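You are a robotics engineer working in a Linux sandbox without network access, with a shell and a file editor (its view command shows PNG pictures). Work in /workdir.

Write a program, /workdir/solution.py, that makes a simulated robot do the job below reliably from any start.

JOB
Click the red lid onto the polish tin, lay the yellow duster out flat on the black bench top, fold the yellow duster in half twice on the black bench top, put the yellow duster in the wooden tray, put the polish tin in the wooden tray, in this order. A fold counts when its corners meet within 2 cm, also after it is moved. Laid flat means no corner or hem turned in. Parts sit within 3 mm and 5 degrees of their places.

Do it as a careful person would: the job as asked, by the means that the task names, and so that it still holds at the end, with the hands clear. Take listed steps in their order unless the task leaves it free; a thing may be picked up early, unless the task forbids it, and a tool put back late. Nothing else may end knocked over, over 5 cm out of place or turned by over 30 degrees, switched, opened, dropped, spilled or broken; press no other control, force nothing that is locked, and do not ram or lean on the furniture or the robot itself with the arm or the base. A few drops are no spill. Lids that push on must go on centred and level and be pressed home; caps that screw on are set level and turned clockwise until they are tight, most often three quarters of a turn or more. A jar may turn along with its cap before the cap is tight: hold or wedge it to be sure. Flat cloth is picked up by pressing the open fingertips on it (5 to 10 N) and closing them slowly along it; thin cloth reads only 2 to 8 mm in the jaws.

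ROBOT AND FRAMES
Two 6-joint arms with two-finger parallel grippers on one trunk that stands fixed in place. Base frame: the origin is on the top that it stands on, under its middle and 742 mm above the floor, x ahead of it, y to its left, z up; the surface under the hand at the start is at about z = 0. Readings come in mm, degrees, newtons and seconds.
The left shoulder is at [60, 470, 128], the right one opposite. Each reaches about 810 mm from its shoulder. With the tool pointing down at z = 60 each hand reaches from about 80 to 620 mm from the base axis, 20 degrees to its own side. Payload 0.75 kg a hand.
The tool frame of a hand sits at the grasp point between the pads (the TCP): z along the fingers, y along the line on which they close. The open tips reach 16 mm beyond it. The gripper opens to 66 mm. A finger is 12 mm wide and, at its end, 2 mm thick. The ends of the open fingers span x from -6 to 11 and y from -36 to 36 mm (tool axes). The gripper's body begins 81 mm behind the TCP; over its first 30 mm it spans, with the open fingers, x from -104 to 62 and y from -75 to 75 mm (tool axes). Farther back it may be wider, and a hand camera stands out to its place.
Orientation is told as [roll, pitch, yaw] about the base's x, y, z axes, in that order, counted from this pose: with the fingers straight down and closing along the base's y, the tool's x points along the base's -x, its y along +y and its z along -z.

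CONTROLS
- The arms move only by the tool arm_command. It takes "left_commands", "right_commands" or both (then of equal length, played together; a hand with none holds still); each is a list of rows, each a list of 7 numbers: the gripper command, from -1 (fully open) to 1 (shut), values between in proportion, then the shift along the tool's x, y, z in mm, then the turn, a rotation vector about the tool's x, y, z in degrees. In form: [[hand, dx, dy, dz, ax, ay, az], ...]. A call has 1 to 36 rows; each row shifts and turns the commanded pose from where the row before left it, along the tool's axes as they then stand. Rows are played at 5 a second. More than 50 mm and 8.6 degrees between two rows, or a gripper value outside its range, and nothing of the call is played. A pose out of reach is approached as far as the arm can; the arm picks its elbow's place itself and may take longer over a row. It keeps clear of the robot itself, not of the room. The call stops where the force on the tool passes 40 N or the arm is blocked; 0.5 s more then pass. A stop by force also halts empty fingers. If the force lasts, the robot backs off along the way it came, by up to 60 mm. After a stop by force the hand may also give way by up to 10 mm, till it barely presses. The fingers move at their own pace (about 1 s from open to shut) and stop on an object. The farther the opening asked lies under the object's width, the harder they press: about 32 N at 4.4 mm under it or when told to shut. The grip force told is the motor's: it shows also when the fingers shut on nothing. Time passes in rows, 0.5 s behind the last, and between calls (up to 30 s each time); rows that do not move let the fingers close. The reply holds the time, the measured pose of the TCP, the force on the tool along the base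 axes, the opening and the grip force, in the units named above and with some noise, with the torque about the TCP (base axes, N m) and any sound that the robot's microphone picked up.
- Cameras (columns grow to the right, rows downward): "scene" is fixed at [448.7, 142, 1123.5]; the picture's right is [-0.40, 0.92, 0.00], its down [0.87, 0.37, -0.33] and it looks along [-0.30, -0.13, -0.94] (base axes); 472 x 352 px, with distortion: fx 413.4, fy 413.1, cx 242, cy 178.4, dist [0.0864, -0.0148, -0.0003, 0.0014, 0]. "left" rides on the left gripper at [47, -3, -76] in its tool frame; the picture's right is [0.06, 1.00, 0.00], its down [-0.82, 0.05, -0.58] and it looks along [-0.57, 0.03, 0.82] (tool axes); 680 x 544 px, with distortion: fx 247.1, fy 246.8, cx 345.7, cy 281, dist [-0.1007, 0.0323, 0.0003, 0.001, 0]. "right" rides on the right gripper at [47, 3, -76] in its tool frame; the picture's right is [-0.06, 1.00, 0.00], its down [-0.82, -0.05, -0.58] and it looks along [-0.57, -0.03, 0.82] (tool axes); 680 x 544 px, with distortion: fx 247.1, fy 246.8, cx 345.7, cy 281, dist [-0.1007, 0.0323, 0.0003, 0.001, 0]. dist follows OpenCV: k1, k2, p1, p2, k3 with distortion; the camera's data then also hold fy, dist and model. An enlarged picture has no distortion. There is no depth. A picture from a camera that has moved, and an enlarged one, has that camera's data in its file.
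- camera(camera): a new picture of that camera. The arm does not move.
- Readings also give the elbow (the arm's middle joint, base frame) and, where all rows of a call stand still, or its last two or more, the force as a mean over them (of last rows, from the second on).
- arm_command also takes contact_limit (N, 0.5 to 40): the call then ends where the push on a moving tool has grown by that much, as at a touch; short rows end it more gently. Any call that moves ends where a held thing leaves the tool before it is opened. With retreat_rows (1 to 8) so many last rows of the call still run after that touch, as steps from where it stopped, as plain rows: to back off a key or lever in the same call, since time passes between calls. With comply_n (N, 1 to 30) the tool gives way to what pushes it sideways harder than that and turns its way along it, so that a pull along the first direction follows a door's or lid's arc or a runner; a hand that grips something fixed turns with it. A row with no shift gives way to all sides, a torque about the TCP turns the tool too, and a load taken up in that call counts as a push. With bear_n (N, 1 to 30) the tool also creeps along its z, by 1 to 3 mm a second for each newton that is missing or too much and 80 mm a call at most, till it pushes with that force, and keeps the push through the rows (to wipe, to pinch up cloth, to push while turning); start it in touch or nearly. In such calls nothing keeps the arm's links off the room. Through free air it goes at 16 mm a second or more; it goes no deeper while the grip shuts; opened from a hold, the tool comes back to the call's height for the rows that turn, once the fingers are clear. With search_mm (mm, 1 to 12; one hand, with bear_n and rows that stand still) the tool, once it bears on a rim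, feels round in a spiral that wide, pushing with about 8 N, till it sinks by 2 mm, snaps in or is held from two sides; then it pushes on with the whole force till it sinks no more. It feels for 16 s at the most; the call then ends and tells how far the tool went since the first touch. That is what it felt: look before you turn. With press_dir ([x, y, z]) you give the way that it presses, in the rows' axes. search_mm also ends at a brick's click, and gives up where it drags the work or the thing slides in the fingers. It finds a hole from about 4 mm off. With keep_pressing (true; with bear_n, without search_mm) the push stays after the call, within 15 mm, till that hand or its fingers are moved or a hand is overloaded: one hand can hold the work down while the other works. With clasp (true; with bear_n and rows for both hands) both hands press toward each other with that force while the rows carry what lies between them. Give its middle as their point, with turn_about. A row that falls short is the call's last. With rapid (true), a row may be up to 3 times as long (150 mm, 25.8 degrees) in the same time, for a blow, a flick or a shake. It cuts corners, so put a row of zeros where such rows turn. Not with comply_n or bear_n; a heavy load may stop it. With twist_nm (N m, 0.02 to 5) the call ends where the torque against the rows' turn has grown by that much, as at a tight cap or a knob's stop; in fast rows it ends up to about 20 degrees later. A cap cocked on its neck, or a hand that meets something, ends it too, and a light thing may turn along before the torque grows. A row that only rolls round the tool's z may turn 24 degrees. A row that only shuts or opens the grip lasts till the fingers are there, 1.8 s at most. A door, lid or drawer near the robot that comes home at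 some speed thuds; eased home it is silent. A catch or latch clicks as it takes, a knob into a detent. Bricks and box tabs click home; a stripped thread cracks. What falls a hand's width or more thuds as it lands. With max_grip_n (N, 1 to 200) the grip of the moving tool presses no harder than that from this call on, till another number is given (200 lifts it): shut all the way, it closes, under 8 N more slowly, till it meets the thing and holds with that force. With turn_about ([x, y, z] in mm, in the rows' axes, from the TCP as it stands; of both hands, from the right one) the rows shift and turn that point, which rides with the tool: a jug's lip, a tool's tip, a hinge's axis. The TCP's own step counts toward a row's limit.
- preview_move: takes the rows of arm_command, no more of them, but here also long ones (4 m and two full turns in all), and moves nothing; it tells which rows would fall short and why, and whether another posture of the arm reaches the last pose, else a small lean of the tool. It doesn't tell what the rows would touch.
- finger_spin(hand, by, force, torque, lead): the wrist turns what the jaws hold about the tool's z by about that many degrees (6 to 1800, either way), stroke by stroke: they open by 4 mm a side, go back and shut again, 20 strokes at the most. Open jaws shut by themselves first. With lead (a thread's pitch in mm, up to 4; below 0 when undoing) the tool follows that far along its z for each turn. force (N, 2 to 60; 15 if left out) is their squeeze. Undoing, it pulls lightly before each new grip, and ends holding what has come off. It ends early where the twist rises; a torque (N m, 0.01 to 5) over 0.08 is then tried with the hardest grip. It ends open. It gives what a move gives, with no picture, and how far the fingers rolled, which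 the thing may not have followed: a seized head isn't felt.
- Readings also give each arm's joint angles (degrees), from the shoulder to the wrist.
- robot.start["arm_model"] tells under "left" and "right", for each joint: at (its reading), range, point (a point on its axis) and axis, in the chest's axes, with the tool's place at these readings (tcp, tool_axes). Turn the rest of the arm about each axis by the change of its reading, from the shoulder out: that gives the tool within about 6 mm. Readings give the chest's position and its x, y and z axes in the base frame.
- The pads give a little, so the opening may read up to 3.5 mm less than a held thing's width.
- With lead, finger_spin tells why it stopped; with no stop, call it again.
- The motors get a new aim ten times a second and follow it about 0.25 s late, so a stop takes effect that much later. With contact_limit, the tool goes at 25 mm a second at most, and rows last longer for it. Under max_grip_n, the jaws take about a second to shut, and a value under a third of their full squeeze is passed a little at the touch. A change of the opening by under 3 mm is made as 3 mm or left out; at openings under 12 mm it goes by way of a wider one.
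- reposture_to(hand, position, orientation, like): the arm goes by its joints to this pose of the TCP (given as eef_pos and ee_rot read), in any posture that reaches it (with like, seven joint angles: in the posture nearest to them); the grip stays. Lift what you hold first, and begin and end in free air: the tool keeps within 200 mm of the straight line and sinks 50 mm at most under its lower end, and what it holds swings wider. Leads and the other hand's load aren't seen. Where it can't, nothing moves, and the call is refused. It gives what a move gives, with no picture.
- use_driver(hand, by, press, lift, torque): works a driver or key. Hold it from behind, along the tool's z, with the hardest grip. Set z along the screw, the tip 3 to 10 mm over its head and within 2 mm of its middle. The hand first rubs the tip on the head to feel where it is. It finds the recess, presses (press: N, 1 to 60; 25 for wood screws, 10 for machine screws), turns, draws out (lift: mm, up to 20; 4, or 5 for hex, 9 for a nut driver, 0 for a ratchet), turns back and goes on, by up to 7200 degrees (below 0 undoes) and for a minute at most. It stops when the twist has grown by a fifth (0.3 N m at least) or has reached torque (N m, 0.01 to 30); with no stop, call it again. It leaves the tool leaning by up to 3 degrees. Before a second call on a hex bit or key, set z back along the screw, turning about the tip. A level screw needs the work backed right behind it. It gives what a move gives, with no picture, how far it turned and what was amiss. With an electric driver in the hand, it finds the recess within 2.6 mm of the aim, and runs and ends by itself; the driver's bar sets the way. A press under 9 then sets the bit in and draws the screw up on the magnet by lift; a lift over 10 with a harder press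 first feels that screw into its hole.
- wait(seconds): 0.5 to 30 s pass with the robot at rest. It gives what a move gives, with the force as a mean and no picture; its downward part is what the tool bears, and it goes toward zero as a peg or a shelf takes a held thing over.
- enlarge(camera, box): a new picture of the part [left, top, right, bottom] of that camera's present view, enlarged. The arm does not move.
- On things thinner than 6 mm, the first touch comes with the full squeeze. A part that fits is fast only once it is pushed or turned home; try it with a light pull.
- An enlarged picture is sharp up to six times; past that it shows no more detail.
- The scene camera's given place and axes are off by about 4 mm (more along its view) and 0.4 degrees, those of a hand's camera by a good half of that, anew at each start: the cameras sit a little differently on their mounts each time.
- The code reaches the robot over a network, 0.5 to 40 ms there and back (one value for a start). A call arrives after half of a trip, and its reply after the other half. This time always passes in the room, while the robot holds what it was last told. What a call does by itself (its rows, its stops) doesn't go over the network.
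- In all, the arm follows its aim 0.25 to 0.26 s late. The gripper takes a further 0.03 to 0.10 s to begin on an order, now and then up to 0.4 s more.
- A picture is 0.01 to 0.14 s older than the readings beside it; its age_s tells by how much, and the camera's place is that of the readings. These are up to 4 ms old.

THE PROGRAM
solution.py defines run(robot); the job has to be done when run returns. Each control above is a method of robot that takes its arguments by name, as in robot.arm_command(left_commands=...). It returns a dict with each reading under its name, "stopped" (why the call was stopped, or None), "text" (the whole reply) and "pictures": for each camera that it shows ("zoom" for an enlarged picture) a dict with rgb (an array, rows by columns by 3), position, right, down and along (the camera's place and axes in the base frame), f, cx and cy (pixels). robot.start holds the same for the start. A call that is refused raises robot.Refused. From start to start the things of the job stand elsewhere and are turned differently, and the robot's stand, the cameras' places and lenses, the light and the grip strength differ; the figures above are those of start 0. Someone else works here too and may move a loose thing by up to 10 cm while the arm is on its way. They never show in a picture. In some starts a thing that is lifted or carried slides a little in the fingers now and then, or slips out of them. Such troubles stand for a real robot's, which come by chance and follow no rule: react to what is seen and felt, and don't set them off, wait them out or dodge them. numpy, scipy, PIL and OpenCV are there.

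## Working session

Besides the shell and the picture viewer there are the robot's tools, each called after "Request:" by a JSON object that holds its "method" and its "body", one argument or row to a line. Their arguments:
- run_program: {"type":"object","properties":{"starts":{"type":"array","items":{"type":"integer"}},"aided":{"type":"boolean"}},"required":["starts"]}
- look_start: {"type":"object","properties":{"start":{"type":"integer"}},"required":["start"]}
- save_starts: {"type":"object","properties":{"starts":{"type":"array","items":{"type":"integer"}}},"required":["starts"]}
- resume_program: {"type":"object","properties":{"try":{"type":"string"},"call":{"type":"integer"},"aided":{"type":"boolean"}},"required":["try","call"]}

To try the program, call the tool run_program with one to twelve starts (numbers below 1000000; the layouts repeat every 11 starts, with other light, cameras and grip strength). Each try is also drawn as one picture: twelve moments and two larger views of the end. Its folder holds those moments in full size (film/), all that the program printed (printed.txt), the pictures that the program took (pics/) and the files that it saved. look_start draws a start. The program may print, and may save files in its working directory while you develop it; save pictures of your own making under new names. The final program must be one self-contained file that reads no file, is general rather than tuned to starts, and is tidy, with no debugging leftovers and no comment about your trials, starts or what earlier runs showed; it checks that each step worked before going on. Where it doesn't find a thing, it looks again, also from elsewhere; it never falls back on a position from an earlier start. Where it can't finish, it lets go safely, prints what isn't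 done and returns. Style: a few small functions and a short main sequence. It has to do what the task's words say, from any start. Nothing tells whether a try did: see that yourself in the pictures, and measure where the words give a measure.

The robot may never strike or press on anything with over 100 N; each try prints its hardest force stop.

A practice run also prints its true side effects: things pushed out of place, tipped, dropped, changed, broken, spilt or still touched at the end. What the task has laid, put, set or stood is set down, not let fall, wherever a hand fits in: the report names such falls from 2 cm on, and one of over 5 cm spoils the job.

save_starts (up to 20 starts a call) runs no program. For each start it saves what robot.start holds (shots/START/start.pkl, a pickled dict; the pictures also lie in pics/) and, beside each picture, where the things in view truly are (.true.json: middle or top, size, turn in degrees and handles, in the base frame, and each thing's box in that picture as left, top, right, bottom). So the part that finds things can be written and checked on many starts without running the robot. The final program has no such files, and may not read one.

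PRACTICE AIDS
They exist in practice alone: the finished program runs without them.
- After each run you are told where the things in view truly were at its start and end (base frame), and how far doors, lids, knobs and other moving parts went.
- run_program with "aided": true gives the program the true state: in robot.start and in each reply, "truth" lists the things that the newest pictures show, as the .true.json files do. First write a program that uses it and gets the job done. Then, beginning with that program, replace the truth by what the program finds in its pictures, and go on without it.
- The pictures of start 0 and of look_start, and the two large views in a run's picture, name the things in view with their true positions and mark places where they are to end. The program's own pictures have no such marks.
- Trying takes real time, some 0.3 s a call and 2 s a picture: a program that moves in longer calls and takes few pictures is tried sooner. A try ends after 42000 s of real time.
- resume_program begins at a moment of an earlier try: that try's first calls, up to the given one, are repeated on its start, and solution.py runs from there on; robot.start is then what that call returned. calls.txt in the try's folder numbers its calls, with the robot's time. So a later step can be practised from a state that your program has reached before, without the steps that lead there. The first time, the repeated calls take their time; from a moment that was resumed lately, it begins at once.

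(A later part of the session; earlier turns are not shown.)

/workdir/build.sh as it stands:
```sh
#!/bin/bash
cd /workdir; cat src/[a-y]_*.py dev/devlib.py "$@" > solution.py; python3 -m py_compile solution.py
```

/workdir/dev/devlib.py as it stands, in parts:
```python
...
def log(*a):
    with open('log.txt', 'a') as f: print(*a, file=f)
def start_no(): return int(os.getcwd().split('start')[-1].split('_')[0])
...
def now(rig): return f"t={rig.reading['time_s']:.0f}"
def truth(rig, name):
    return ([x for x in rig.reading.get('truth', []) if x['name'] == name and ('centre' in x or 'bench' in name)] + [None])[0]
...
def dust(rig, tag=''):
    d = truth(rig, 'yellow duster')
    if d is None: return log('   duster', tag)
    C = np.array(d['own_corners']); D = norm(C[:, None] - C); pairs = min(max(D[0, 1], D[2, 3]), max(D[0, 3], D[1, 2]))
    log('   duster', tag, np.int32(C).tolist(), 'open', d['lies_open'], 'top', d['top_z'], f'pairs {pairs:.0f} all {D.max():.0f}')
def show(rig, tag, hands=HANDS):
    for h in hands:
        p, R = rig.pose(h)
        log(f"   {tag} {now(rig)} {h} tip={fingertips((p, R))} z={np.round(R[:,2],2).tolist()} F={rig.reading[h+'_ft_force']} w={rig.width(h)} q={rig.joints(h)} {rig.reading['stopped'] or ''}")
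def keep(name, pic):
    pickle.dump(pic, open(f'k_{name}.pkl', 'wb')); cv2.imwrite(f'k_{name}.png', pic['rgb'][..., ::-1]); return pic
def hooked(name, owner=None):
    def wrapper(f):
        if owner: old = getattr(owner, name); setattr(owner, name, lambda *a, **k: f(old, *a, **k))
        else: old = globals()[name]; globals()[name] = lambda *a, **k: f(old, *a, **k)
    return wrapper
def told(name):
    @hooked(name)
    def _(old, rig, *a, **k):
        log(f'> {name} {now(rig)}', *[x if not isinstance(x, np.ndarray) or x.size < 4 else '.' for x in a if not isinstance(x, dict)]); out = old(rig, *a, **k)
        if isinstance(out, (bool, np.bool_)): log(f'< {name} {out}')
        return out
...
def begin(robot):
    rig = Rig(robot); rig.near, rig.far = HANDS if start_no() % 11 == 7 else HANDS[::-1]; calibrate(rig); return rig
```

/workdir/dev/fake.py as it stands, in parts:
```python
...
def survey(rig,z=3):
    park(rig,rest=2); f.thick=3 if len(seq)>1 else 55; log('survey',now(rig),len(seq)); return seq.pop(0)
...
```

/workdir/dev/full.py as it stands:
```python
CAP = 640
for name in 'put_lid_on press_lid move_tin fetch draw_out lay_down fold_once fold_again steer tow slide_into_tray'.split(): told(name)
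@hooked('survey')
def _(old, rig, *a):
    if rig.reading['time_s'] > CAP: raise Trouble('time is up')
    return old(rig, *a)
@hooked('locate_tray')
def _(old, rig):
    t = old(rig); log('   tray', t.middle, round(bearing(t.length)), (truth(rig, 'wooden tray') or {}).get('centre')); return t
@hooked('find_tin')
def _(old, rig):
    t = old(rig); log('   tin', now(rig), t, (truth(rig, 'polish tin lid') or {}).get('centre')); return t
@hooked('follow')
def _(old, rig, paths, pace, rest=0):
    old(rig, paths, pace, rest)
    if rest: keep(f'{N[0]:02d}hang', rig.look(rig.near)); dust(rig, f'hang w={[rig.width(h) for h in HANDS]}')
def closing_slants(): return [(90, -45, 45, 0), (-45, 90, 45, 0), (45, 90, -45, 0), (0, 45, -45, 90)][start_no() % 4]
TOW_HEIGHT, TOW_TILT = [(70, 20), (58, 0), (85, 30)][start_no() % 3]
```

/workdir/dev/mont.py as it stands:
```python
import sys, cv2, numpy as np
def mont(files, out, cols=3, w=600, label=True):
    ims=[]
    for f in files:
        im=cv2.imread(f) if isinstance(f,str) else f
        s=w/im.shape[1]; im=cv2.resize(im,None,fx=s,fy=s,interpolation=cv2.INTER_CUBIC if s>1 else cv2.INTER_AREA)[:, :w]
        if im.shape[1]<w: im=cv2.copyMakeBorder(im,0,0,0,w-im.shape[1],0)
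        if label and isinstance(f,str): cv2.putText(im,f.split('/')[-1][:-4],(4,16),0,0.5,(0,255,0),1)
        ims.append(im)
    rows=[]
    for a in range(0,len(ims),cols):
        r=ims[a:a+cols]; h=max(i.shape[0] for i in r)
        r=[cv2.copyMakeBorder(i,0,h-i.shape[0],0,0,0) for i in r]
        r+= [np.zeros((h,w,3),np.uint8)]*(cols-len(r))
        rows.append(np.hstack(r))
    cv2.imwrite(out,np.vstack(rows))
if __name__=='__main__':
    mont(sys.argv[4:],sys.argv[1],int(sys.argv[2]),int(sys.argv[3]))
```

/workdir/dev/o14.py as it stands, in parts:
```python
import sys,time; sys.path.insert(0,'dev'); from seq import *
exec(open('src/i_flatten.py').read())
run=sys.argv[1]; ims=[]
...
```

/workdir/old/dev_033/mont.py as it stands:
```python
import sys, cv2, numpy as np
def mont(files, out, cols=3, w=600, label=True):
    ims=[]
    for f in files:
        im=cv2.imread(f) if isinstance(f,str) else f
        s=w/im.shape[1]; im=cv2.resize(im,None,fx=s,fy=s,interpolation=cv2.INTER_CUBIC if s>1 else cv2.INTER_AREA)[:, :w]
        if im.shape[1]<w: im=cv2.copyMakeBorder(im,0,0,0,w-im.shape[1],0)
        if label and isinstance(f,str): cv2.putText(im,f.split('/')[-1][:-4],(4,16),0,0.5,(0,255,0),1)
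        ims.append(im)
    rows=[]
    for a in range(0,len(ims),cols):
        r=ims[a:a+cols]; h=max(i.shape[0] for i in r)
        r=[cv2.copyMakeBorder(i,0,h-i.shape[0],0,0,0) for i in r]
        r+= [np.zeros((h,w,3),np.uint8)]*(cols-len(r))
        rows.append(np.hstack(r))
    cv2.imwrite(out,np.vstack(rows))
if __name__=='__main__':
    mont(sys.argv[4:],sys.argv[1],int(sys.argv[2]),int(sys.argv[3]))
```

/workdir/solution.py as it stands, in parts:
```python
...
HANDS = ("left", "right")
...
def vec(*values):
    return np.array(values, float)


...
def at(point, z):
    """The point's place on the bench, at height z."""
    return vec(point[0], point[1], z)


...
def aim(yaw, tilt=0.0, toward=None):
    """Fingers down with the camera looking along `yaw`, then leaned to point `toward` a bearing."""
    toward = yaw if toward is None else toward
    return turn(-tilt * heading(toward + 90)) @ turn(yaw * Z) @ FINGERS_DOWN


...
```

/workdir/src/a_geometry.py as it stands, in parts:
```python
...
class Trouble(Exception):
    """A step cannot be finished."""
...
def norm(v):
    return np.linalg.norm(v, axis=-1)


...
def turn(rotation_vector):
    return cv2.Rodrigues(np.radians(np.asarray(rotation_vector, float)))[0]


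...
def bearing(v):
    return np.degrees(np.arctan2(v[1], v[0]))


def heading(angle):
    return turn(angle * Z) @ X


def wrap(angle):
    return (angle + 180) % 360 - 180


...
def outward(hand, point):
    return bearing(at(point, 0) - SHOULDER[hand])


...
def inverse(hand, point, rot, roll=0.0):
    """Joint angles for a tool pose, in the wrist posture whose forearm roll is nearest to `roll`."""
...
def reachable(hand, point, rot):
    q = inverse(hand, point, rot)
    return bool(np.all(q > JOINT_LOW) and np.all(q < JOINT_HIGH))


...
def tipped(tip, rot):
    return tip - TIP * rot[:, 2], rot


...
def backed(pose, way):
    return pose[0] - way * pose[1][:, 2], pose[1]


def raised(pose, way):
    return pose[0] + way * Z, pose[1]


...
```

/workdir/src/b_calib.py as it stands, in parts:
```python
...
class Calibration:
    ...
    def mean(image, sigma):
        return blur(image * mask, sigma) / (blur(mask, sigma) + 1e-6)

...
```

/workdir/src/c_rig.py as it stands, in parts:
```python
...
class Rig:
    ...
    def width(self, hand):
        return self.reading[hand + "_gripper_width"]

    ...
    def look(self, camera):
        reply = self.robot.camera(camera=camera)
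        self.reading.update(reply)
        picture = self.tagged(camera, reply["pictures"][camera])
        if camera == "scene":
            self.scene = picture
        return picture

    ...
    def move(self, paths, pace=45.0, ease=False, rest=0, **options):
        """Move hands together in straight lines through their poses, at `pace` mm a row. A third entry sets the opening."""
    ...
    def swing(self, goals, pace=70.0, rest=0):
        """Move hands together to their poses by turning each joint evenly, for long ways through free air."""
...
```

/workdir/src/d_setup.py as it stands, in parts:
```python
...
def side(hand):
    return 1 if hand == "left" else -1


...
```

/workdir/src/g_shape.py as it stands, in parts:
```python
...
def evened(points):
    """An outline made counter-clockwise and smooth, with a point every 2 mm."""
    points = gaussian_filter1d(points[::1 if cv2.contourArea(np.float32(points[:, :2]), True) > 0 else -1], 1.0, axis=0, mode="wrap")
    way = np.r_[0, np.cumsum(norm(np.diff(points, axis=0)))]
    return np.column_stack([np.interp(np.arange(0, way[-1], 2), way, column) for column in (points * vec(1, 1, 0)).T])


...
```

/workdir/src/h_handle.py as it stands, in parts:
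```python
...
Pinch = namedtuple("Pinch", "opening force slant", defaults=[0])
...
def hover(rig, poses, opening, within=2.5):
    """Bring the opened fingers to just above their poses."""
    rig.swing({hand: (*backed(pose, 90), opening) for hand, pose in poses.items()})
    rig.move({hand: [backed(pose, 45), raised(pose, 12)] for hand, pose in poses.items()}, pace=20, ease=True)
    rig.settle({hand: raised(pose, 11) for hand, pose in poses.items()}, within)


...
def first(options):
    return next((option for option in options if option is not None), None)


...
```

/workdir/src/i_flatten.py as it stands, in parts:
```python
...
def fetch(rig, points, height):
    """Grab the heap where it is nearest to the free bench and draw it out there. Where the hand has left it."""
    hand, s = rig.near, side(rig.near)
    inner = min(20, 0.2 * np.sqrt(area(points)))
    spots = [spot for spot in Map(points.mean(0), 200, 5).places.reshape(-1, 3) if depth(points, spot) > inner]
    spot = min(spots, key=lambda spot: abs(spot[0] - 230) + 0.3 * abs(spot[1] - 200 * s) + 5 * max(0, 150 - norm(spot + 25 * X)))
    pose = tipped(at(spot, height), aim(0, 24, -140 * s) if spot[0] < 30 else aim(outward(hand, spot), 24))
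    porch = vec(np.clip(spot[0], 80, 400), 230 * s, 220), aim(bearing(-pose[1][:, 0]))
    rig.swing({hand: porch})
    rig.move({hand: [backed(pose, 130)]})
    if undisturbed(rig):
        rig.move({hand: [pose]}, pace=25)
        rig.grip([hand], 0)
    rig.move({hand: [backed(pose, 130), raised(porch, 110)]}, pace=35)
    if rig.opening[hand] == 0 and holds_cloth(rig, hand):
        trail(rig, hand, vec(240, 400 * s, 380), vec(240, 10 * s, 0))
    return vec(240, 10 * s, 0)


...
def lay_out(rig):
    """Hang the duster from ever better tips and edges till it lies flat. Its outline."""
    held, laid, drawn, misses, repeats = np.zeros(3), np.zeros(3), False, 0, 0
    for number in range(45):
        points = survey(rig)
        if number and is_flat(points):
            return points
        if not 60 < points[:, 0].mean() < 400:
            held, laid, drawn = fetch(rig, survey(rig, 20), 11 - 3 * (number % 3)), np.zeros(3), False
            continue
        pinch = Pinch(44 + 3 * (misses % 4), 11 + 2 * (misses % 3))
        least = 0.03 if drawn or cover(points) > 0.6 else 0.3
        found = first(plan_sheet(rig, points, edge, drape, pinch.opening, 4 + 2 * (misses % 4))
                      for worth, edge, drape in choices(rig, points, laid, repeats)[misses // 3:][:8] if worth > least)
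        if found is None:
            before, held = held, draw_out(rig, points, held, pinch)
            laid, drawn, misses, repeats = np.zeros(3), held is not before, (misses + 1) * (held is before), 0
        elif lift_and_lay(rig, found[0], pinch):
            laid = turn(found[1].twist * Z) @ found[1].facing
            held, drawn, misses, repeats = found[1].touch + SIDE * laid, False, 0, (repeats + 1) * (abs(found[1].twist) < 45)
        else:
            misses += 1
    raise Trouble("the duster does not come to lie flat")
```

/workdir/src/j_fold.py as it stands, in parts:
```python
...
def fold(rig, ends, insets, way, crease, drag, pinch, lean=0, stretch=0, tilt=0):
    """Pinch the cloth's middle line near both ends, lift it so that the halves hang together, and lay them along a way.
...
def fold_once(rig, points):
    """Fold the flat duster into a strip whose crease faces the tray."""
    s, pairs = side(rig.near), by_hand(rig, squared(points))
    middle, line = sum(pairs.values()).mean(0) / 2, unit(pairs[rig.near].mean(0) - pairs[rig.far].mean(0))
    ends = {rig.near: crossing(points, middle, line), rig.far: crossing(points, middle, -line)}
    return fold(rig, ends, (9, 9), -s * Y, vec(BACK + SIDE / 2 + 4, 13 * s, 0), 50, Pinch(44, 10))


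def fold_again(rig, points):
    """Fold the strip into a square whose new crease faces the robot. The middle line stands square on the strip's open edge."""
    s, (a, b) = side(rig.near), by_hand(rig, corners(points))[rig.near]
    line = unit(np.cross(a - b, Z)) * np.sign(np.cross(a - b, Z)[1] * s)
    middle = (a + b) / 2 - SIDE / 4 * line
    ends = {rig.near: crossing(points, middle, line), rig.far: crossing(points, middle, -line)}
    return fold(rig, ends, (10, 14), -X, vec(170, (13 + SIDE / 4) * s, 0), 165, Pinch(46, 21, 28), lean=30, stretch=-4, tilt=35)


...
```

View /workdir/v/a.png

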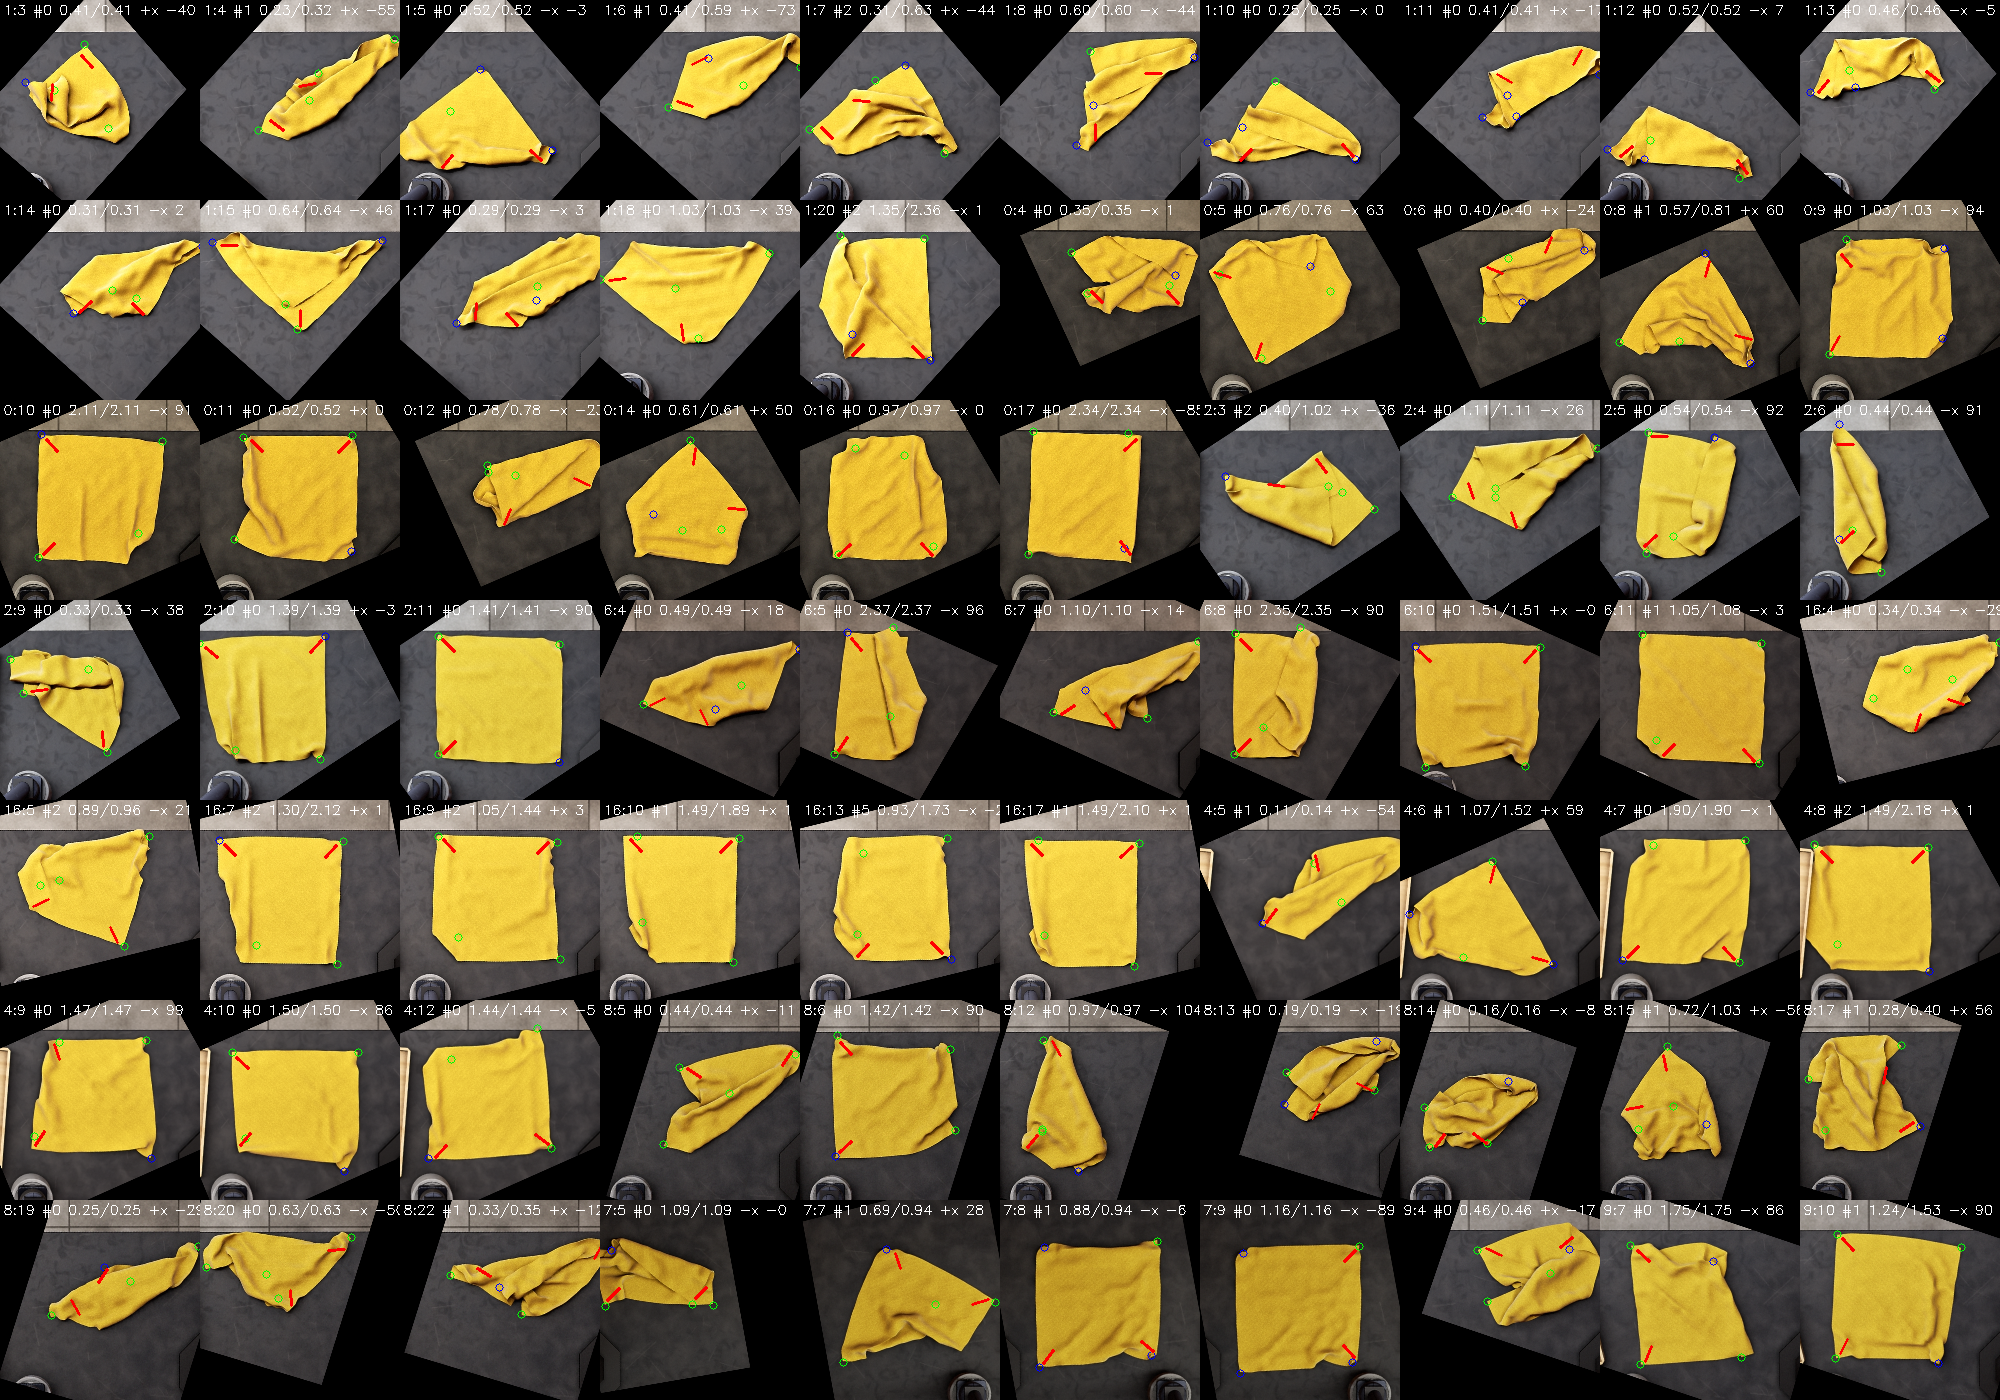

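```bash
cd /workdir; sed -i '/^def closing_slants/d' dev/full.py; ./build.sh dev/full.py; for n in 0 7 6; do python3 dev/fake.py $n | tail -8; grep -c pinch /tmp/dry_start$n/log.txt; grep "^<" /tmp/dry_start$n/log.txt | tr '\n' ' '; done; cat > dev/e19.py <<'E'
@hooked('follow')
def _(old, rig, paths, pace, rest=0):
    old(rig, paths, pace, rest); keep(f'{N[0]:02d}hang{rest}', rig.look(rig.near)); dust(rig, f'hang w={[rig.width(h) for h in HANDS]}'); show(rig, 'f')
def run(robot):
    rig = begin(robot)
    points = survey(rig); log(fold_again(rig, points)); points = survey(rig, 6)
E
./build.sh dev/e19.py
```

```text
call 57 t 91.8 left LIMIT [296.1 -25.3 103.1] [-61.9  62.3  11.3  -8.  115.8 -39.8] [-58.4  57.7  16.8  -7.6 114.4 -37.5]
time 216 calls 124 left 0
4
< put_lid_on True < press_lid True < fold_once True < fold_again False < tow True < slide_into_tray True time 226 calls 125 left 0
4
< put_lid_on True < press_lid True < fold_once True < fold_again False < tow True < slide_into_tray True call 57 t 93.8 left LIMIT [296.1 -25.3 103.1] [-61.9  62.3  11.3  -8.  115.8 -39.8] [-58.4  57.7  16.8  -7.6 114.4 -37.5]
time 221 calls 124 left 0
4
< put_lid_on True < press_lid True < fold_once True < fold_again False < tow True < slide_into_tray True 
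```

Request:
{"method": "resume_program", "body": {
  "try": "016_start6",
  "call": 266,
  "aided": true
}}

```text
start 6: the program ran to its end; ended at 326 s after 6 calls; force stops 0; side effects: none; picture: runs/036_start6/film.png
truly, at the start (base frame, mm): polish tin middle [251.0, -212.0, 18.0], turned 168.0 degrees; polish tin lid middle [300.0, -333.0, 7.0], turned -88.0 degrees; yellow duster middle [-196.0, -110.0, 25.0], its own corners [[-164.0, -148.0, 1.0], [-145.0, -19.0, 2.0], [-147.0, -116.0, 59.0], [-212.0, -218.0, 7.0]], 18% lying open; black bench top top [90.0, -100.0, 0.0], turned 90.0 degrees; wooden tray top [73.0, 220.0, 6.0], turned 91.0 degrees
truly, at the end (base frame, mm): polish tin middle [303.0, -550.0, 18.0], turned 94.0 degrees; polish tin lid middle [303.0, -550.0, 33.0], turned -140.0 degrees; yellow duster middle [224.0, -96.0, 3.0], its own corners [[66.0, -170.0, 4.0], [71.0, -176.0, 4.0], [385.0, -154.0, 18.0], [381.0, -157.0, 9.0]], 49% lying open; black bench top top [90.0, -100.0, 0.0], turned 90.0 degrees; wooden tray top [73.0, 220.0, 6.0], turned 91.0 degrees; wooden tray middle [73.0, 220.0, 14.0], turned 91.0 degrees
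```

```bash
cd /workdir; cat > dev/o16.py <<'E'
import sys,time,glob; exec(''.join(open(f).read() for f in sorted(glob.glob('src/[a-l]_*.py'))))
np.set_printoptions(precision=0,suppress=True,linewidth=200)
def rect(c,w,h,a=0):
    Q=[c+turn(a*Z)@vec(i*w/2,j*h/2,0) for i,j in((1,1),(-1,1),(-1,-1),(1,-1))]
    return evened(np.concatenate([np.linspace(Q[k-1],Q[k],120,endpoint=False) for k in range(4)]))
rig=type('R',(),{'near':'right','far':'left'})
old=reaching; trace=[]
def reaching(hand,spot,yaw,*a,**k):
    p=old(hand,spot,yaw,*a,**k); trace.append((hand,spot,yaw,p)); return p
oldp=plan_hand
def plan_hand(hand,d,spot,closing,yaw,*a):
    trace.clear(); p=oldp(hand,d,spot,closing,yaw,*a)
    print('  ',hand,round(wrap(yaw)),'ok' if p else f'fail {len(trace)} {trace[-1][1]}',' '.join(f'{np.degrees(np.arccos(-t[3][1][2,2])):.0f}>{bearing(t[3][1][:,2]):.0f}/{inverse(hand,*t[3])[5]:.0f}' if t[3] else '-' for t in trace)); return p
def lift_and_lay(*a): return True
print(fold_once(rig,rect(vec(233,-182,0),310,310)))
print(fold_again(rig,rect(vec(237,-92,0),312,155)))
E
python3 dev/o16.py
```

```text
   left -90 ok 0>0/19 0>0/17 0>0/6 4>-63/-16 16>-84/-43 32>-87/-69 48>-87/-87 36>-87/-87 20>-87/-87 0>0/-87 0>0/-87 0>0/-86 0>0/-86 0>0/-86 0>0/-86 0>0/-86
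   right 90 ok 0>0/-51 0>0/-48 0>0/-63 0>0/-86 0>0/-110 0>0/-130 0>0/-144 0>0/-140 0>0/-135 0>0/-130 0>0/-128 0>0/-126 0>0/-126 0>0/-125 0>0/-124 4>56/-124
True
   left -90 ok 30>-90/43 30>-90/40 30>-90/38 30>-90/39 30>-90/42 34>-87/46 46>-48/42 31>-78/48 33>-67/47 40>-51/-2 45>-45/-39 45>-45/-45 36>-58/-19 31>-78/14 30>-90/25 30>-90/21
   right 90 fail 16 [ 157. -151.   88.] 30>90/-83 30>90/-70 30>90/-63 30>90/-62 30>90/-65 30>90/-67 30>90/-67 31>78/-73 33>67/-75 40>51/-5 45>45/-109 45>45/-103 36>58/49 31>78/-44 30>90/-53 30>90/-39
   right -90 fail 16 [ 157. -151.   88.] 30>90/97 30>90/110 30>90/117 30>90/118 30>90/115 30>90/113 30>90/113 31>78/107 33>67/105 51>33/59 45>45/71 45>45/77 36>58/-131 31>78/136 30>90/127 30>90/141
False
```

```bash
cd /workdir; sed -i 's|/{inverse(hand,\*t\[3\])\[5\]:.0f}|{inverse(hand,*t[3])[3:]}|' dev/o16.py; cat >> dev/o16.py <<'E'
for x,t in ((170,15),(200,20),(225,25),(225,35)):
    print(x,t); fold(rig,{'left':vec(237,-13,0),'right':vec(237,-170,0)},(10,14),-X,vec(x,-92,0),335-x,Pinch(46,21,28),lean=30,stretch=-4,tilt=t)
E
python3 dev/o16.py | tail -n +8 | sed 's/[0-9]*>[-0-9]*//g; s/\.//g; s/  */ /g'
```

```text
170 15
 left -90 ok [-25 29 44] [-21 37 40] [-19 46 38] [-19 58 39] [-20 69 43] [-23 73 47] [-0 50 42] [-24 69 51] [-18 58 48] [-4 31 30] [14 22 7] [19 21 -0] [ 3 22 12] [-10 24 22] [-15 28 25] [-11 37 21]
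 right 90 ok [ 50 24 -83] [ 37 33 -70] [ 31 43 -64] [ 28 55 -62] [ 28 63 -65] [ 28 70 -68] [ 28 77 -67] [ 28 63 -72] [ 29 51 -74] [ 26 23 -63] [ 4 10 -33] [-16 7 -10] [ 21 10 -44] [ 37 15 -58] [ 34 21 -53] [ 22 34 -39]
200 20
 left -90 ok [-25 29 44] [-21 37 40] [-19 46 38] [-19 58 39] [-20 69 43] [-23 73 47] [-0 50 42] [-17 70 48] [-16 56 48] [ 1 29 29] [23 21 3] [29 20 -5] [ 6 22 14] [-12 25 28] [-18 30 31] [-14 39 26]
 right 90 ok [ 50 24 -83] [ 37 33 -70] [ 31 43 -64] [ 28 55 -62] [ 28 63 -65] [ 28 70 -68] [ 28 77 -67] [ 28 61 -72] [ 28 49 -74] [ 24 20 -65] [-10 7 -24] [-47 5 16] [ 23 10 -52] [ 40 17 -66] [ 38 24 -62] [ 26 36 -48]
225 25
 left -90 ok [-25 29 44] [-21 37 40] [-19 46 38] [-19 58 39] [-20 69 43] [-23 73 47] [-0 50 42] [-17 69 48] [-15 54 48] [ 6 27 26] [34 20 -3] [ 41 20 -13] [10 21 13] [-13 26 32] [-20 32 35] [-16 40 31]
 right 90 fail 16 [ 212 -152 88] [ 50 24 -83] [ 37 33 -70] [ 31 43 -64] [ 28 55 -62] [ 28 63 -65] [ 28 70 -68] [ 28 77 -67] [ 28 60 -73] [ 27 46 -74] [ 22 17 -66] [-52 4 13] [ 87 -6 -122] [ 24 8 -57] [ 42 19 -72] [ 39 27 -67] [ 28 37 -54]
 right -90 ok [50 24 97] [ 37 33 110] [ 31 43 116] [ 28 55 118] [ 28 63 115] [ 28 70 112] [ 28 77 113] [ 28 60 107] [ 27 46 106] [ 22 17 114] [ 76 -27 70] [87 -6 58] [ 24 8 123] [ 42 19 108] [ 39 27 113] [ 28 37 126]
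225 35
 left -90 ok [-25 29 44] [-21 37 40] [-19 46 38] [-19 58 39] [-20 69 43] [-23 73 47] [-0 50 42] [-17 69 49] [-11 49 47] [27 23 9] [ 65 23 -31] [ 70 24 -38] [29 20 -4] [-9 25 28] [-20 32 35] [-16 40 31]
 right 90 fail 16 [ 212 -152 88] [ 50 24 -83] [ 37 33 -70] [ 31 43 -64] [ 28 55 -62] [ 28 63 -65] [ 28 70 -68] [ 28 77 -67] [ 27 58 -73] [ 26 42 -75] [ -5 8 -40] [ 64 -15 -104] [ 62 -19 -98] [-47 4 14] [ 39 16 -70] [ 39 27 -67] [ 28 37 -54]
 right -90 ok [50 24 97] [ 37 33 110] [ 31 43 116] [ 28 55 118] [ 28 63 115] [ 28 70 112] [ 28 77 113] [ 27 58 107] [ 26 42 105] [ -5 8 140] [ 64 -15 76] [ 62 -19 82] [ 81 -23 71] [ 39 16 110] [ 39 27 113] [ 28 37 126]
```

```bash
cd /workdir; sed -i 's/stretch=-4, tilt=35)/stretch=-4, tilt=12)/' src/j_fold.py; ./build.sh dev/full.py; for n in 7 6; do python3 dev/fake.py $n | tail -8; grep "^<" /tmp/dry_start$n/log.txt | tr '\n' ' '; done; ./build.sh dev/e19.py
```

```text
time 251 calls 137 left 0
< put_lid_on True < press_lid True < fold_once True < fold_again True < tow True < slide_into_tray True call 57 t 93.8 left LIMIT [296.1 -25.3 103.1] [-61.9  62.3  11.3  -8.  115.8 -39.8] [-58.4  57.7  16.8  -7.6 114.4 -37.5]
time 246 calls 136 left 0
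< put_lid_on True < press_lid True < fold_once True < fold_again True < tow True < slide_into_tray True 
```

Request:
{"method": "resume_program", "body": {
  "try": "016_start6",
  "call": 266,
  "aided": true
}}

```text
start 6: the program ran to its end; ended at 359 s after 24 calls; force stops 0; side effects: none; picture: runs/037_start6/film.png
truly, at the start (base frame, mm): polish tin middle [251.0, -212.0, 18.0], turned 168.0 degrees; polish tin lid middle [300.0, -333.0, 7.0], turned -88.0 degrees; yellow duster middle [-196.0, -110.0, 25.0], its own corners [[-164.0, -148.0, 1.0], [-145.0, -19.0, 2.0], [-147.0, -116.0, 59.0], [-212.0, -218.0, 7.0]], 18% lying open; black bench top top [90.0, -100.0, 0.0], turned 90.0 degrees; wooden tray top [73.0, 220.0, 6.0], turned 91.0 degrees
truly, at the end (base frame, mm): polish tin middle [303.0, -550.0, 18.0], turned 94.0 degrees; polish tin lid middle [303.0, -550.0, 33.0], turned -140.0 degrees; yellow duster middle [262.0, -99.0, 6.0], its own corners [[336.0, -174.0, 1.0], [327.0, -177.0, 1.0], [341.0, -166.0, 19.0], [336.0, -166.0, 14.0]], 26% lying open; black bench top top [90.0, -100.0, 0.0], turned 90.0 degrees; wooden tray top [73.0, 220.0, 6.0], turned 91.0 degrees; wooden tray middle [73.0, 220.0, 14.0], turned 91.0 degrees
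```

```bash
cd /workdir; cat runs/037_start6/log.txt | cut -c1-250; python3 dev/mont.py v/a.png 2 680 runs/037_start6/k_*.png
```

```text
   duster LIE 1 t=325 cover=0.485 sides=[302.7 146.8 315.  150.8] frame=[322.6 157.3] [[66, -170, 4], [71, -176, 4], [385, -154, 18], [381, -157, 9]] open 0.49 top 24.0 pairs 10 all 320
   pinch t=344 (46, 21, 28) True left at [223.5 -34.7] closing 3 lean 30 w=5.5 right at [ 229.5 -148.4] closing -177 lean 30 w=3.4
   duster hang w=[5.2, 3.4] [[488, -181, 24], [488, -182, 33], [546, -179, 30], [531, -177, 27]] open 0.08 top 182.0 pairs 15 all 58
   f t=349 left tip=[517.7 -35.4 162.7] z=[0.46, -0.53, -0.71] F=[10.8, -11.1, 1.9] w=5.2 q=[-47.1  37.5  55.1  -2.4  42.7  43. ] 
   f t=349 right tip=[ 510.4 -146.3  170.1] z=[-0.01, 0.5, -0.86] F=[-10.4, -4.9, -3.4] w=3.4 q=[ 23.9  29.8  60.3  31.4  78.3 -65.8] 
   duster hang w=[5.2, 3.4] [[335, -175, 1], [326, -178, 1], [340, -167, 19], [335, -167, 14]] open 0.24 top 32.0 pairs 9 all 25
   f t=353 left tip=[192.2 -38.5  24.8] z=[0.2, -0.51, -0.84] F=[1.0, -1.8, 2.1] w=5.2 q=[-76.9  21.6 105.3  12.2  20.4   5.6] 
   f t=353 right tip=[ 197.6 -140.5   18.8] z=[0.2, 0.5, -0.84] F=[2.1, 0.2, 3.0] w=3.4 q=[ 65.3  -2.9 142.4   9.7   8.5 -30.6] 
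True
   duster LIE 2 t=359 cover=0.247 sides=[152.6 149.9 156.5 156.6] frame=[159.7 161.1] [[336, -174, 1], [327, -177, 1], [341, -166, 19], [336, -166, 14]] open 0.26 top 24.0 pairs 9 all 25
```

View /workdir/v/a.png

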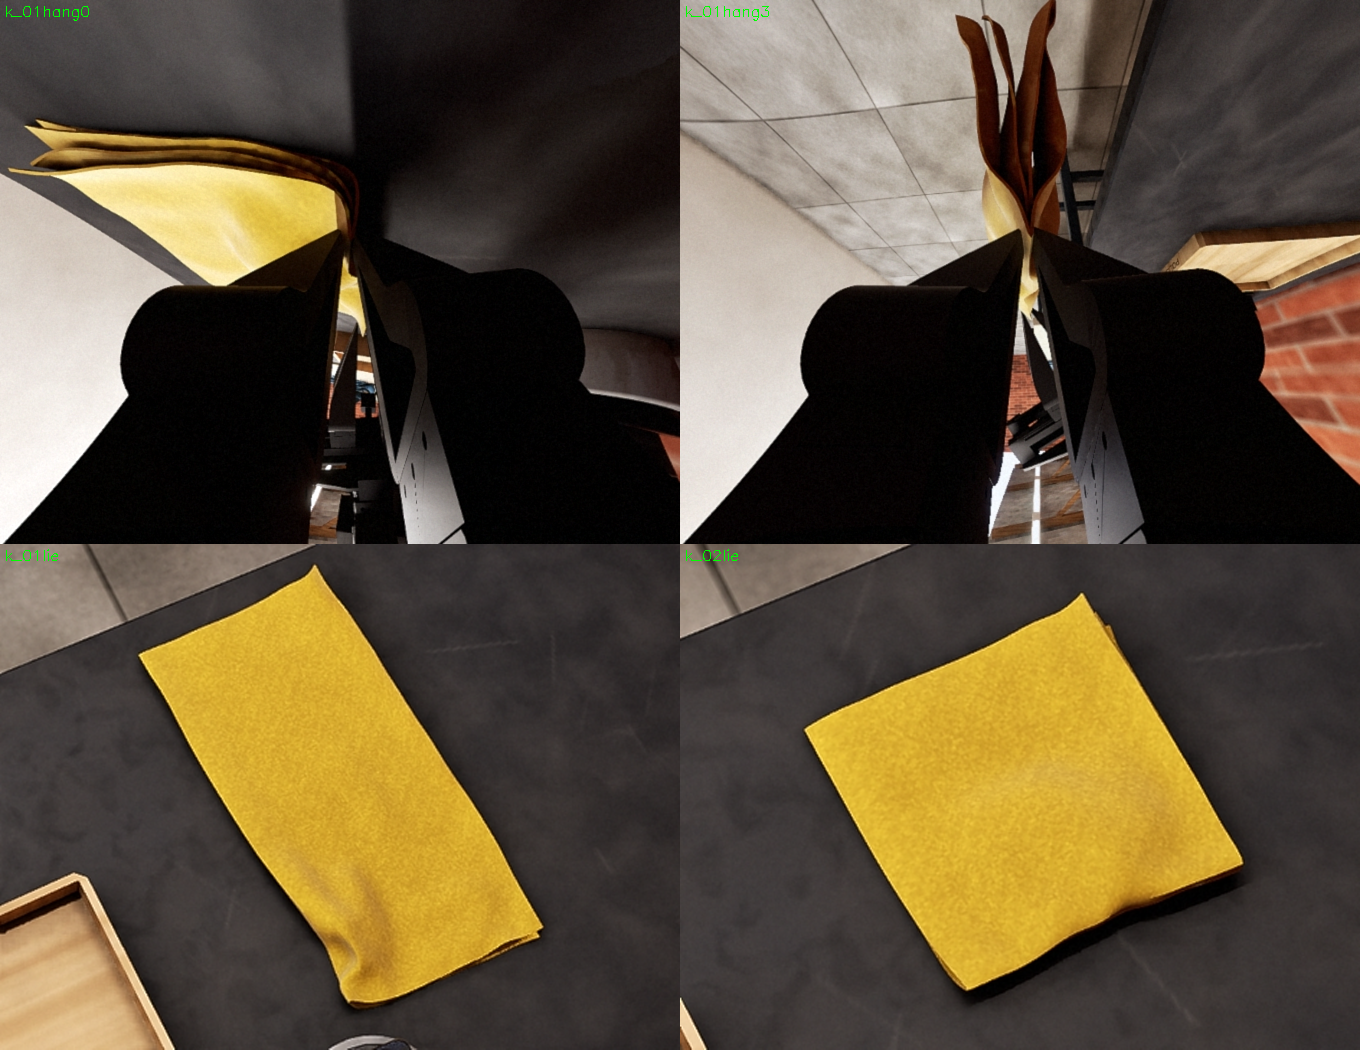

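```bash
cd /workdir; python3 - <<'E'
p='src/i_flatten.py'; s=open(p).read()
s=s.replace('''    pose = tipped(at(spot, height), aim(0, 24, -140 * s) if spot[0] < 30 else aim(outward(hand, spot), 24))
''','''    yaw, toward = (0, -140 * s) if spot[0] < 30 else (outward(hand, spot),) * 2
    pose = first(pose for lean in range(24, 60, 4) for pose in [tipped(at(spot, height), aim(yaw, lean, toward))] if reachable(hand, *pose))
    if pose is None:
        raise Trouble("the duster is out of reach")
''')
s=s.replace("        if not 60 < points[:, 0].mean() < 400:","        if not 60 < points[:, 0].mean() < 400 or points[:, 1].mean() * side(rig.far) > 40:")
open(p,'w').write(s)
p='dev/devlib.py'; s=open(p).read()
s=s.replace("all {D.max():.0f}')","all {D.max():.0f} xy {norm(C[:, None, :2] - C[:, :2]).max():.0f}')")
open(p,'w').write(s)
E
cat > dev/full.py <<'E'
CAP = 950
for name in 'put_lid_on press_lid move_tin fetch draw_out fold_once fold_again steer tow slide_into_tray'.split(): told(name)
@hooked('survey')
def _(old, rig, *a):
    if rig.reading['time_s'] > CAP: raise Trouble('time is up')
    return old(rig, *a)
@hooked('plan_sheet')
def _(old, rig, points, edge, drape, *a):
    out = old(rig, points, edge, drape, *a)
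    if out: log(f"> sheet {'-x' if drape.drag > 50 else '+x'} twist {drape.twist:.0f} length {edge.length:.0f} worth {edge.worth:.2f}")
    return out
@hooked('undisturbed')
def _(old, rig):
    out = old(rig)
    if not out: log('   DISTURBED', now(rig))
    return out
@hooked('locate_tray')
def _(old, rig):
    t = old(rig); log('   tray', t.middle, round(bearing(t.length)), (truth(rig, 'wooden tray') or {}).get('centre')); return t
@hooked('find_tin')
def _(old, rig):
    t = old(rig); log('   tin', now(rig), t, (truth(rig, 'polish tin lid') or {}).get('centre')); return t
@hooked('follow')
def _(old, rig, paths, pace, rest=0):
    old(rig, paths, pace, rest)
    if rest and norm(np.subtract(*[p[-1][0] for p in paths.values()])) < 400: keep(f'{N[0]:02d}hang', rig.look(rig.near)); dust(rig, f'hang w={[rig.width(h) for h in HANDS]}')
TOW_HEIGHT, TOW_TILT = [(70, 20), (58, 0), (85, 30)][start_no() % 3]
E
./build.sh dev/full.py; for n in 0 1 2 3 4 5 7 8 9 10; do python3 dev/fake.py $n | tail -4 | cut -c1-150; grep "^<" /tmp/dry_start$n/log.txt | grep False; done
```

```text
call 57 t 91.8 left LIMIT [296.1 -25.3 103.1] [-61.9  62.3  11.3  -8.  115.8 -39.8] [-58.4  57.7  16.8  -7.6 114.4 -37.5]
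time 241 calls 136 left 0
call 3 t 5.8 left LIMIT [324.3 935.9 239.5] [ 60.8  48.6  11.3  -1.1 120.8  59.7] [ 64.9  50.3  11.3  -1.2 119.2  63.9]
call 3 t 5.8 left LIMIT [355.1 894.9 255.4] [ 55.6  46.5  11.3  -1.1 122.9  54.5] [ 60.8  48.6  11.3  -1.1 120.8  59.7]
call 58 t 97.1 left LIMIT [296.1 -25.3 103.1] [-61.9  62.3  11.3  -8.  115.8 -39.8] [-58.4  57.7  16.8  -7.6 114.4 -37.5]
time 246 calls 137 left 0
call 3 t 5.8 left LIMIT [297.8 946.6 226.2] [ 63.9  49.6  11.3  -1.3 120.   62.8] [ 67.8  51.2  11.3  -1.3 118.5  66.7]
call 3 t 5.8 left LIMIT [329.5 913.6 241.8] [ 59.1  47.7  11.3  -1.2 121.8  58. ] [ 63.9  49.6  11.3  -1.3 120.   62.8]
call 57 t 100.0 left LIMIT [296.1 -25.3 103.1] [-61.9  62.3  11.3  -8.  115.8 -39.8] [-58.4  57.7  16.8  -7.6 114.4 -37.5]
time 250 calls 136 left 0
call 57 t 94.0 left LIMIT [296.1 -25.3 103.1] [-61.9  62.3  11.3  -8.  115.8 -39.8] [-58.4  57.7  16.8  -7.6 114.4 -37.5]
time 245 calls 136 left 0
call 57 t 95.0 left LIMIT [296.1 -25.3 103.1] [-61.9  62.3  11.3  -8.  115.8 -39.8] [-58.4  57.7  16.8  -7.6 114.4 -37.5]
time 244 calls 136 left 0
call 46 t 77.3 left LIMIT [296.1 -25.3 103.1] [-61.9  62.3  11.3  -8.  115.8 -39.8] [-58.4  57.7  16.8  -7.6 114.4 -37.5]
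time 228 calls 125 left 0
time 251 calls 137 left 0
call 57 t 91.4 left LIMIT [296.1 -25.3 103.1] [-61.9  62.3  11.3  -8.  115.8 -39.8] [-58.4  57.7  16.8  -7.6 114.4 -37.5]
time 242 calls 136 left 0
call 3 t 5.8 left LIMIT [324.8 937.5 241.2] [ 60.7  48.6  11.3  -0.9 120.8  59.8] [ 64.9  50.2  11.3  -0.9 119.2  63.9]
call 3 t 5.8 left LIMIT [355.6 896.4 257. ] [ 55.5  46.4  11.3  -0.8 122.9  54.6] [ 60.7  48.6  11.3  -0.9 120.8  59.8]
call 58 t 96.7 left LIMIT [296.1 -25.3 103.1] [-61.9  62.3  11.3  -8.  115.8 -39.8] [-58.4  57.7  16.8  -7.6 114.4 -37.5]
time 246 calls 137 left 0
call 57 t 94.0 left LIMIT [296.1 -25.3 103.1] [-61.9  62.3  11.3  -8.  115.8 -39.8] [-58.4  57.7  16.8  -7.6 114.4 -37.5]
time 244 calls 136 left 0
```

```bash
cd /workdir; python3 - <<'E'
p='src/h_handle.py'; s=open(p).read()
s=s.replace('''    rig.swing({hand: (*backed(pose, 90), opening) for hand, pose in poses.items()})
    rig.move({hand: [backed(pose, 45), raised(pose, 12)] for hand, pose in poses.items()}, pace=20, ease=True)
''','''    above = {hand: backed(pose, 90) for hand, pose in poses.items()}
    rig.swing({hand: (point - 25 * heading(outward(hand, point)) * (not reachable(hand, point, rot)), rot, opening) for hand, (point, rot) in above.items()})
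    rig.move({hand: [backed(pose, 40), raised(pose, 12)] for hand, pose in poses.items()}, pace=20, ease=True)
''')
open(p,'w').write(s)
E
./build.sh dev/full.py; python3 dev/fake.py 0 | tail -4 | cut -c1-150
```

```text
time 241 calls 136 left 0
```

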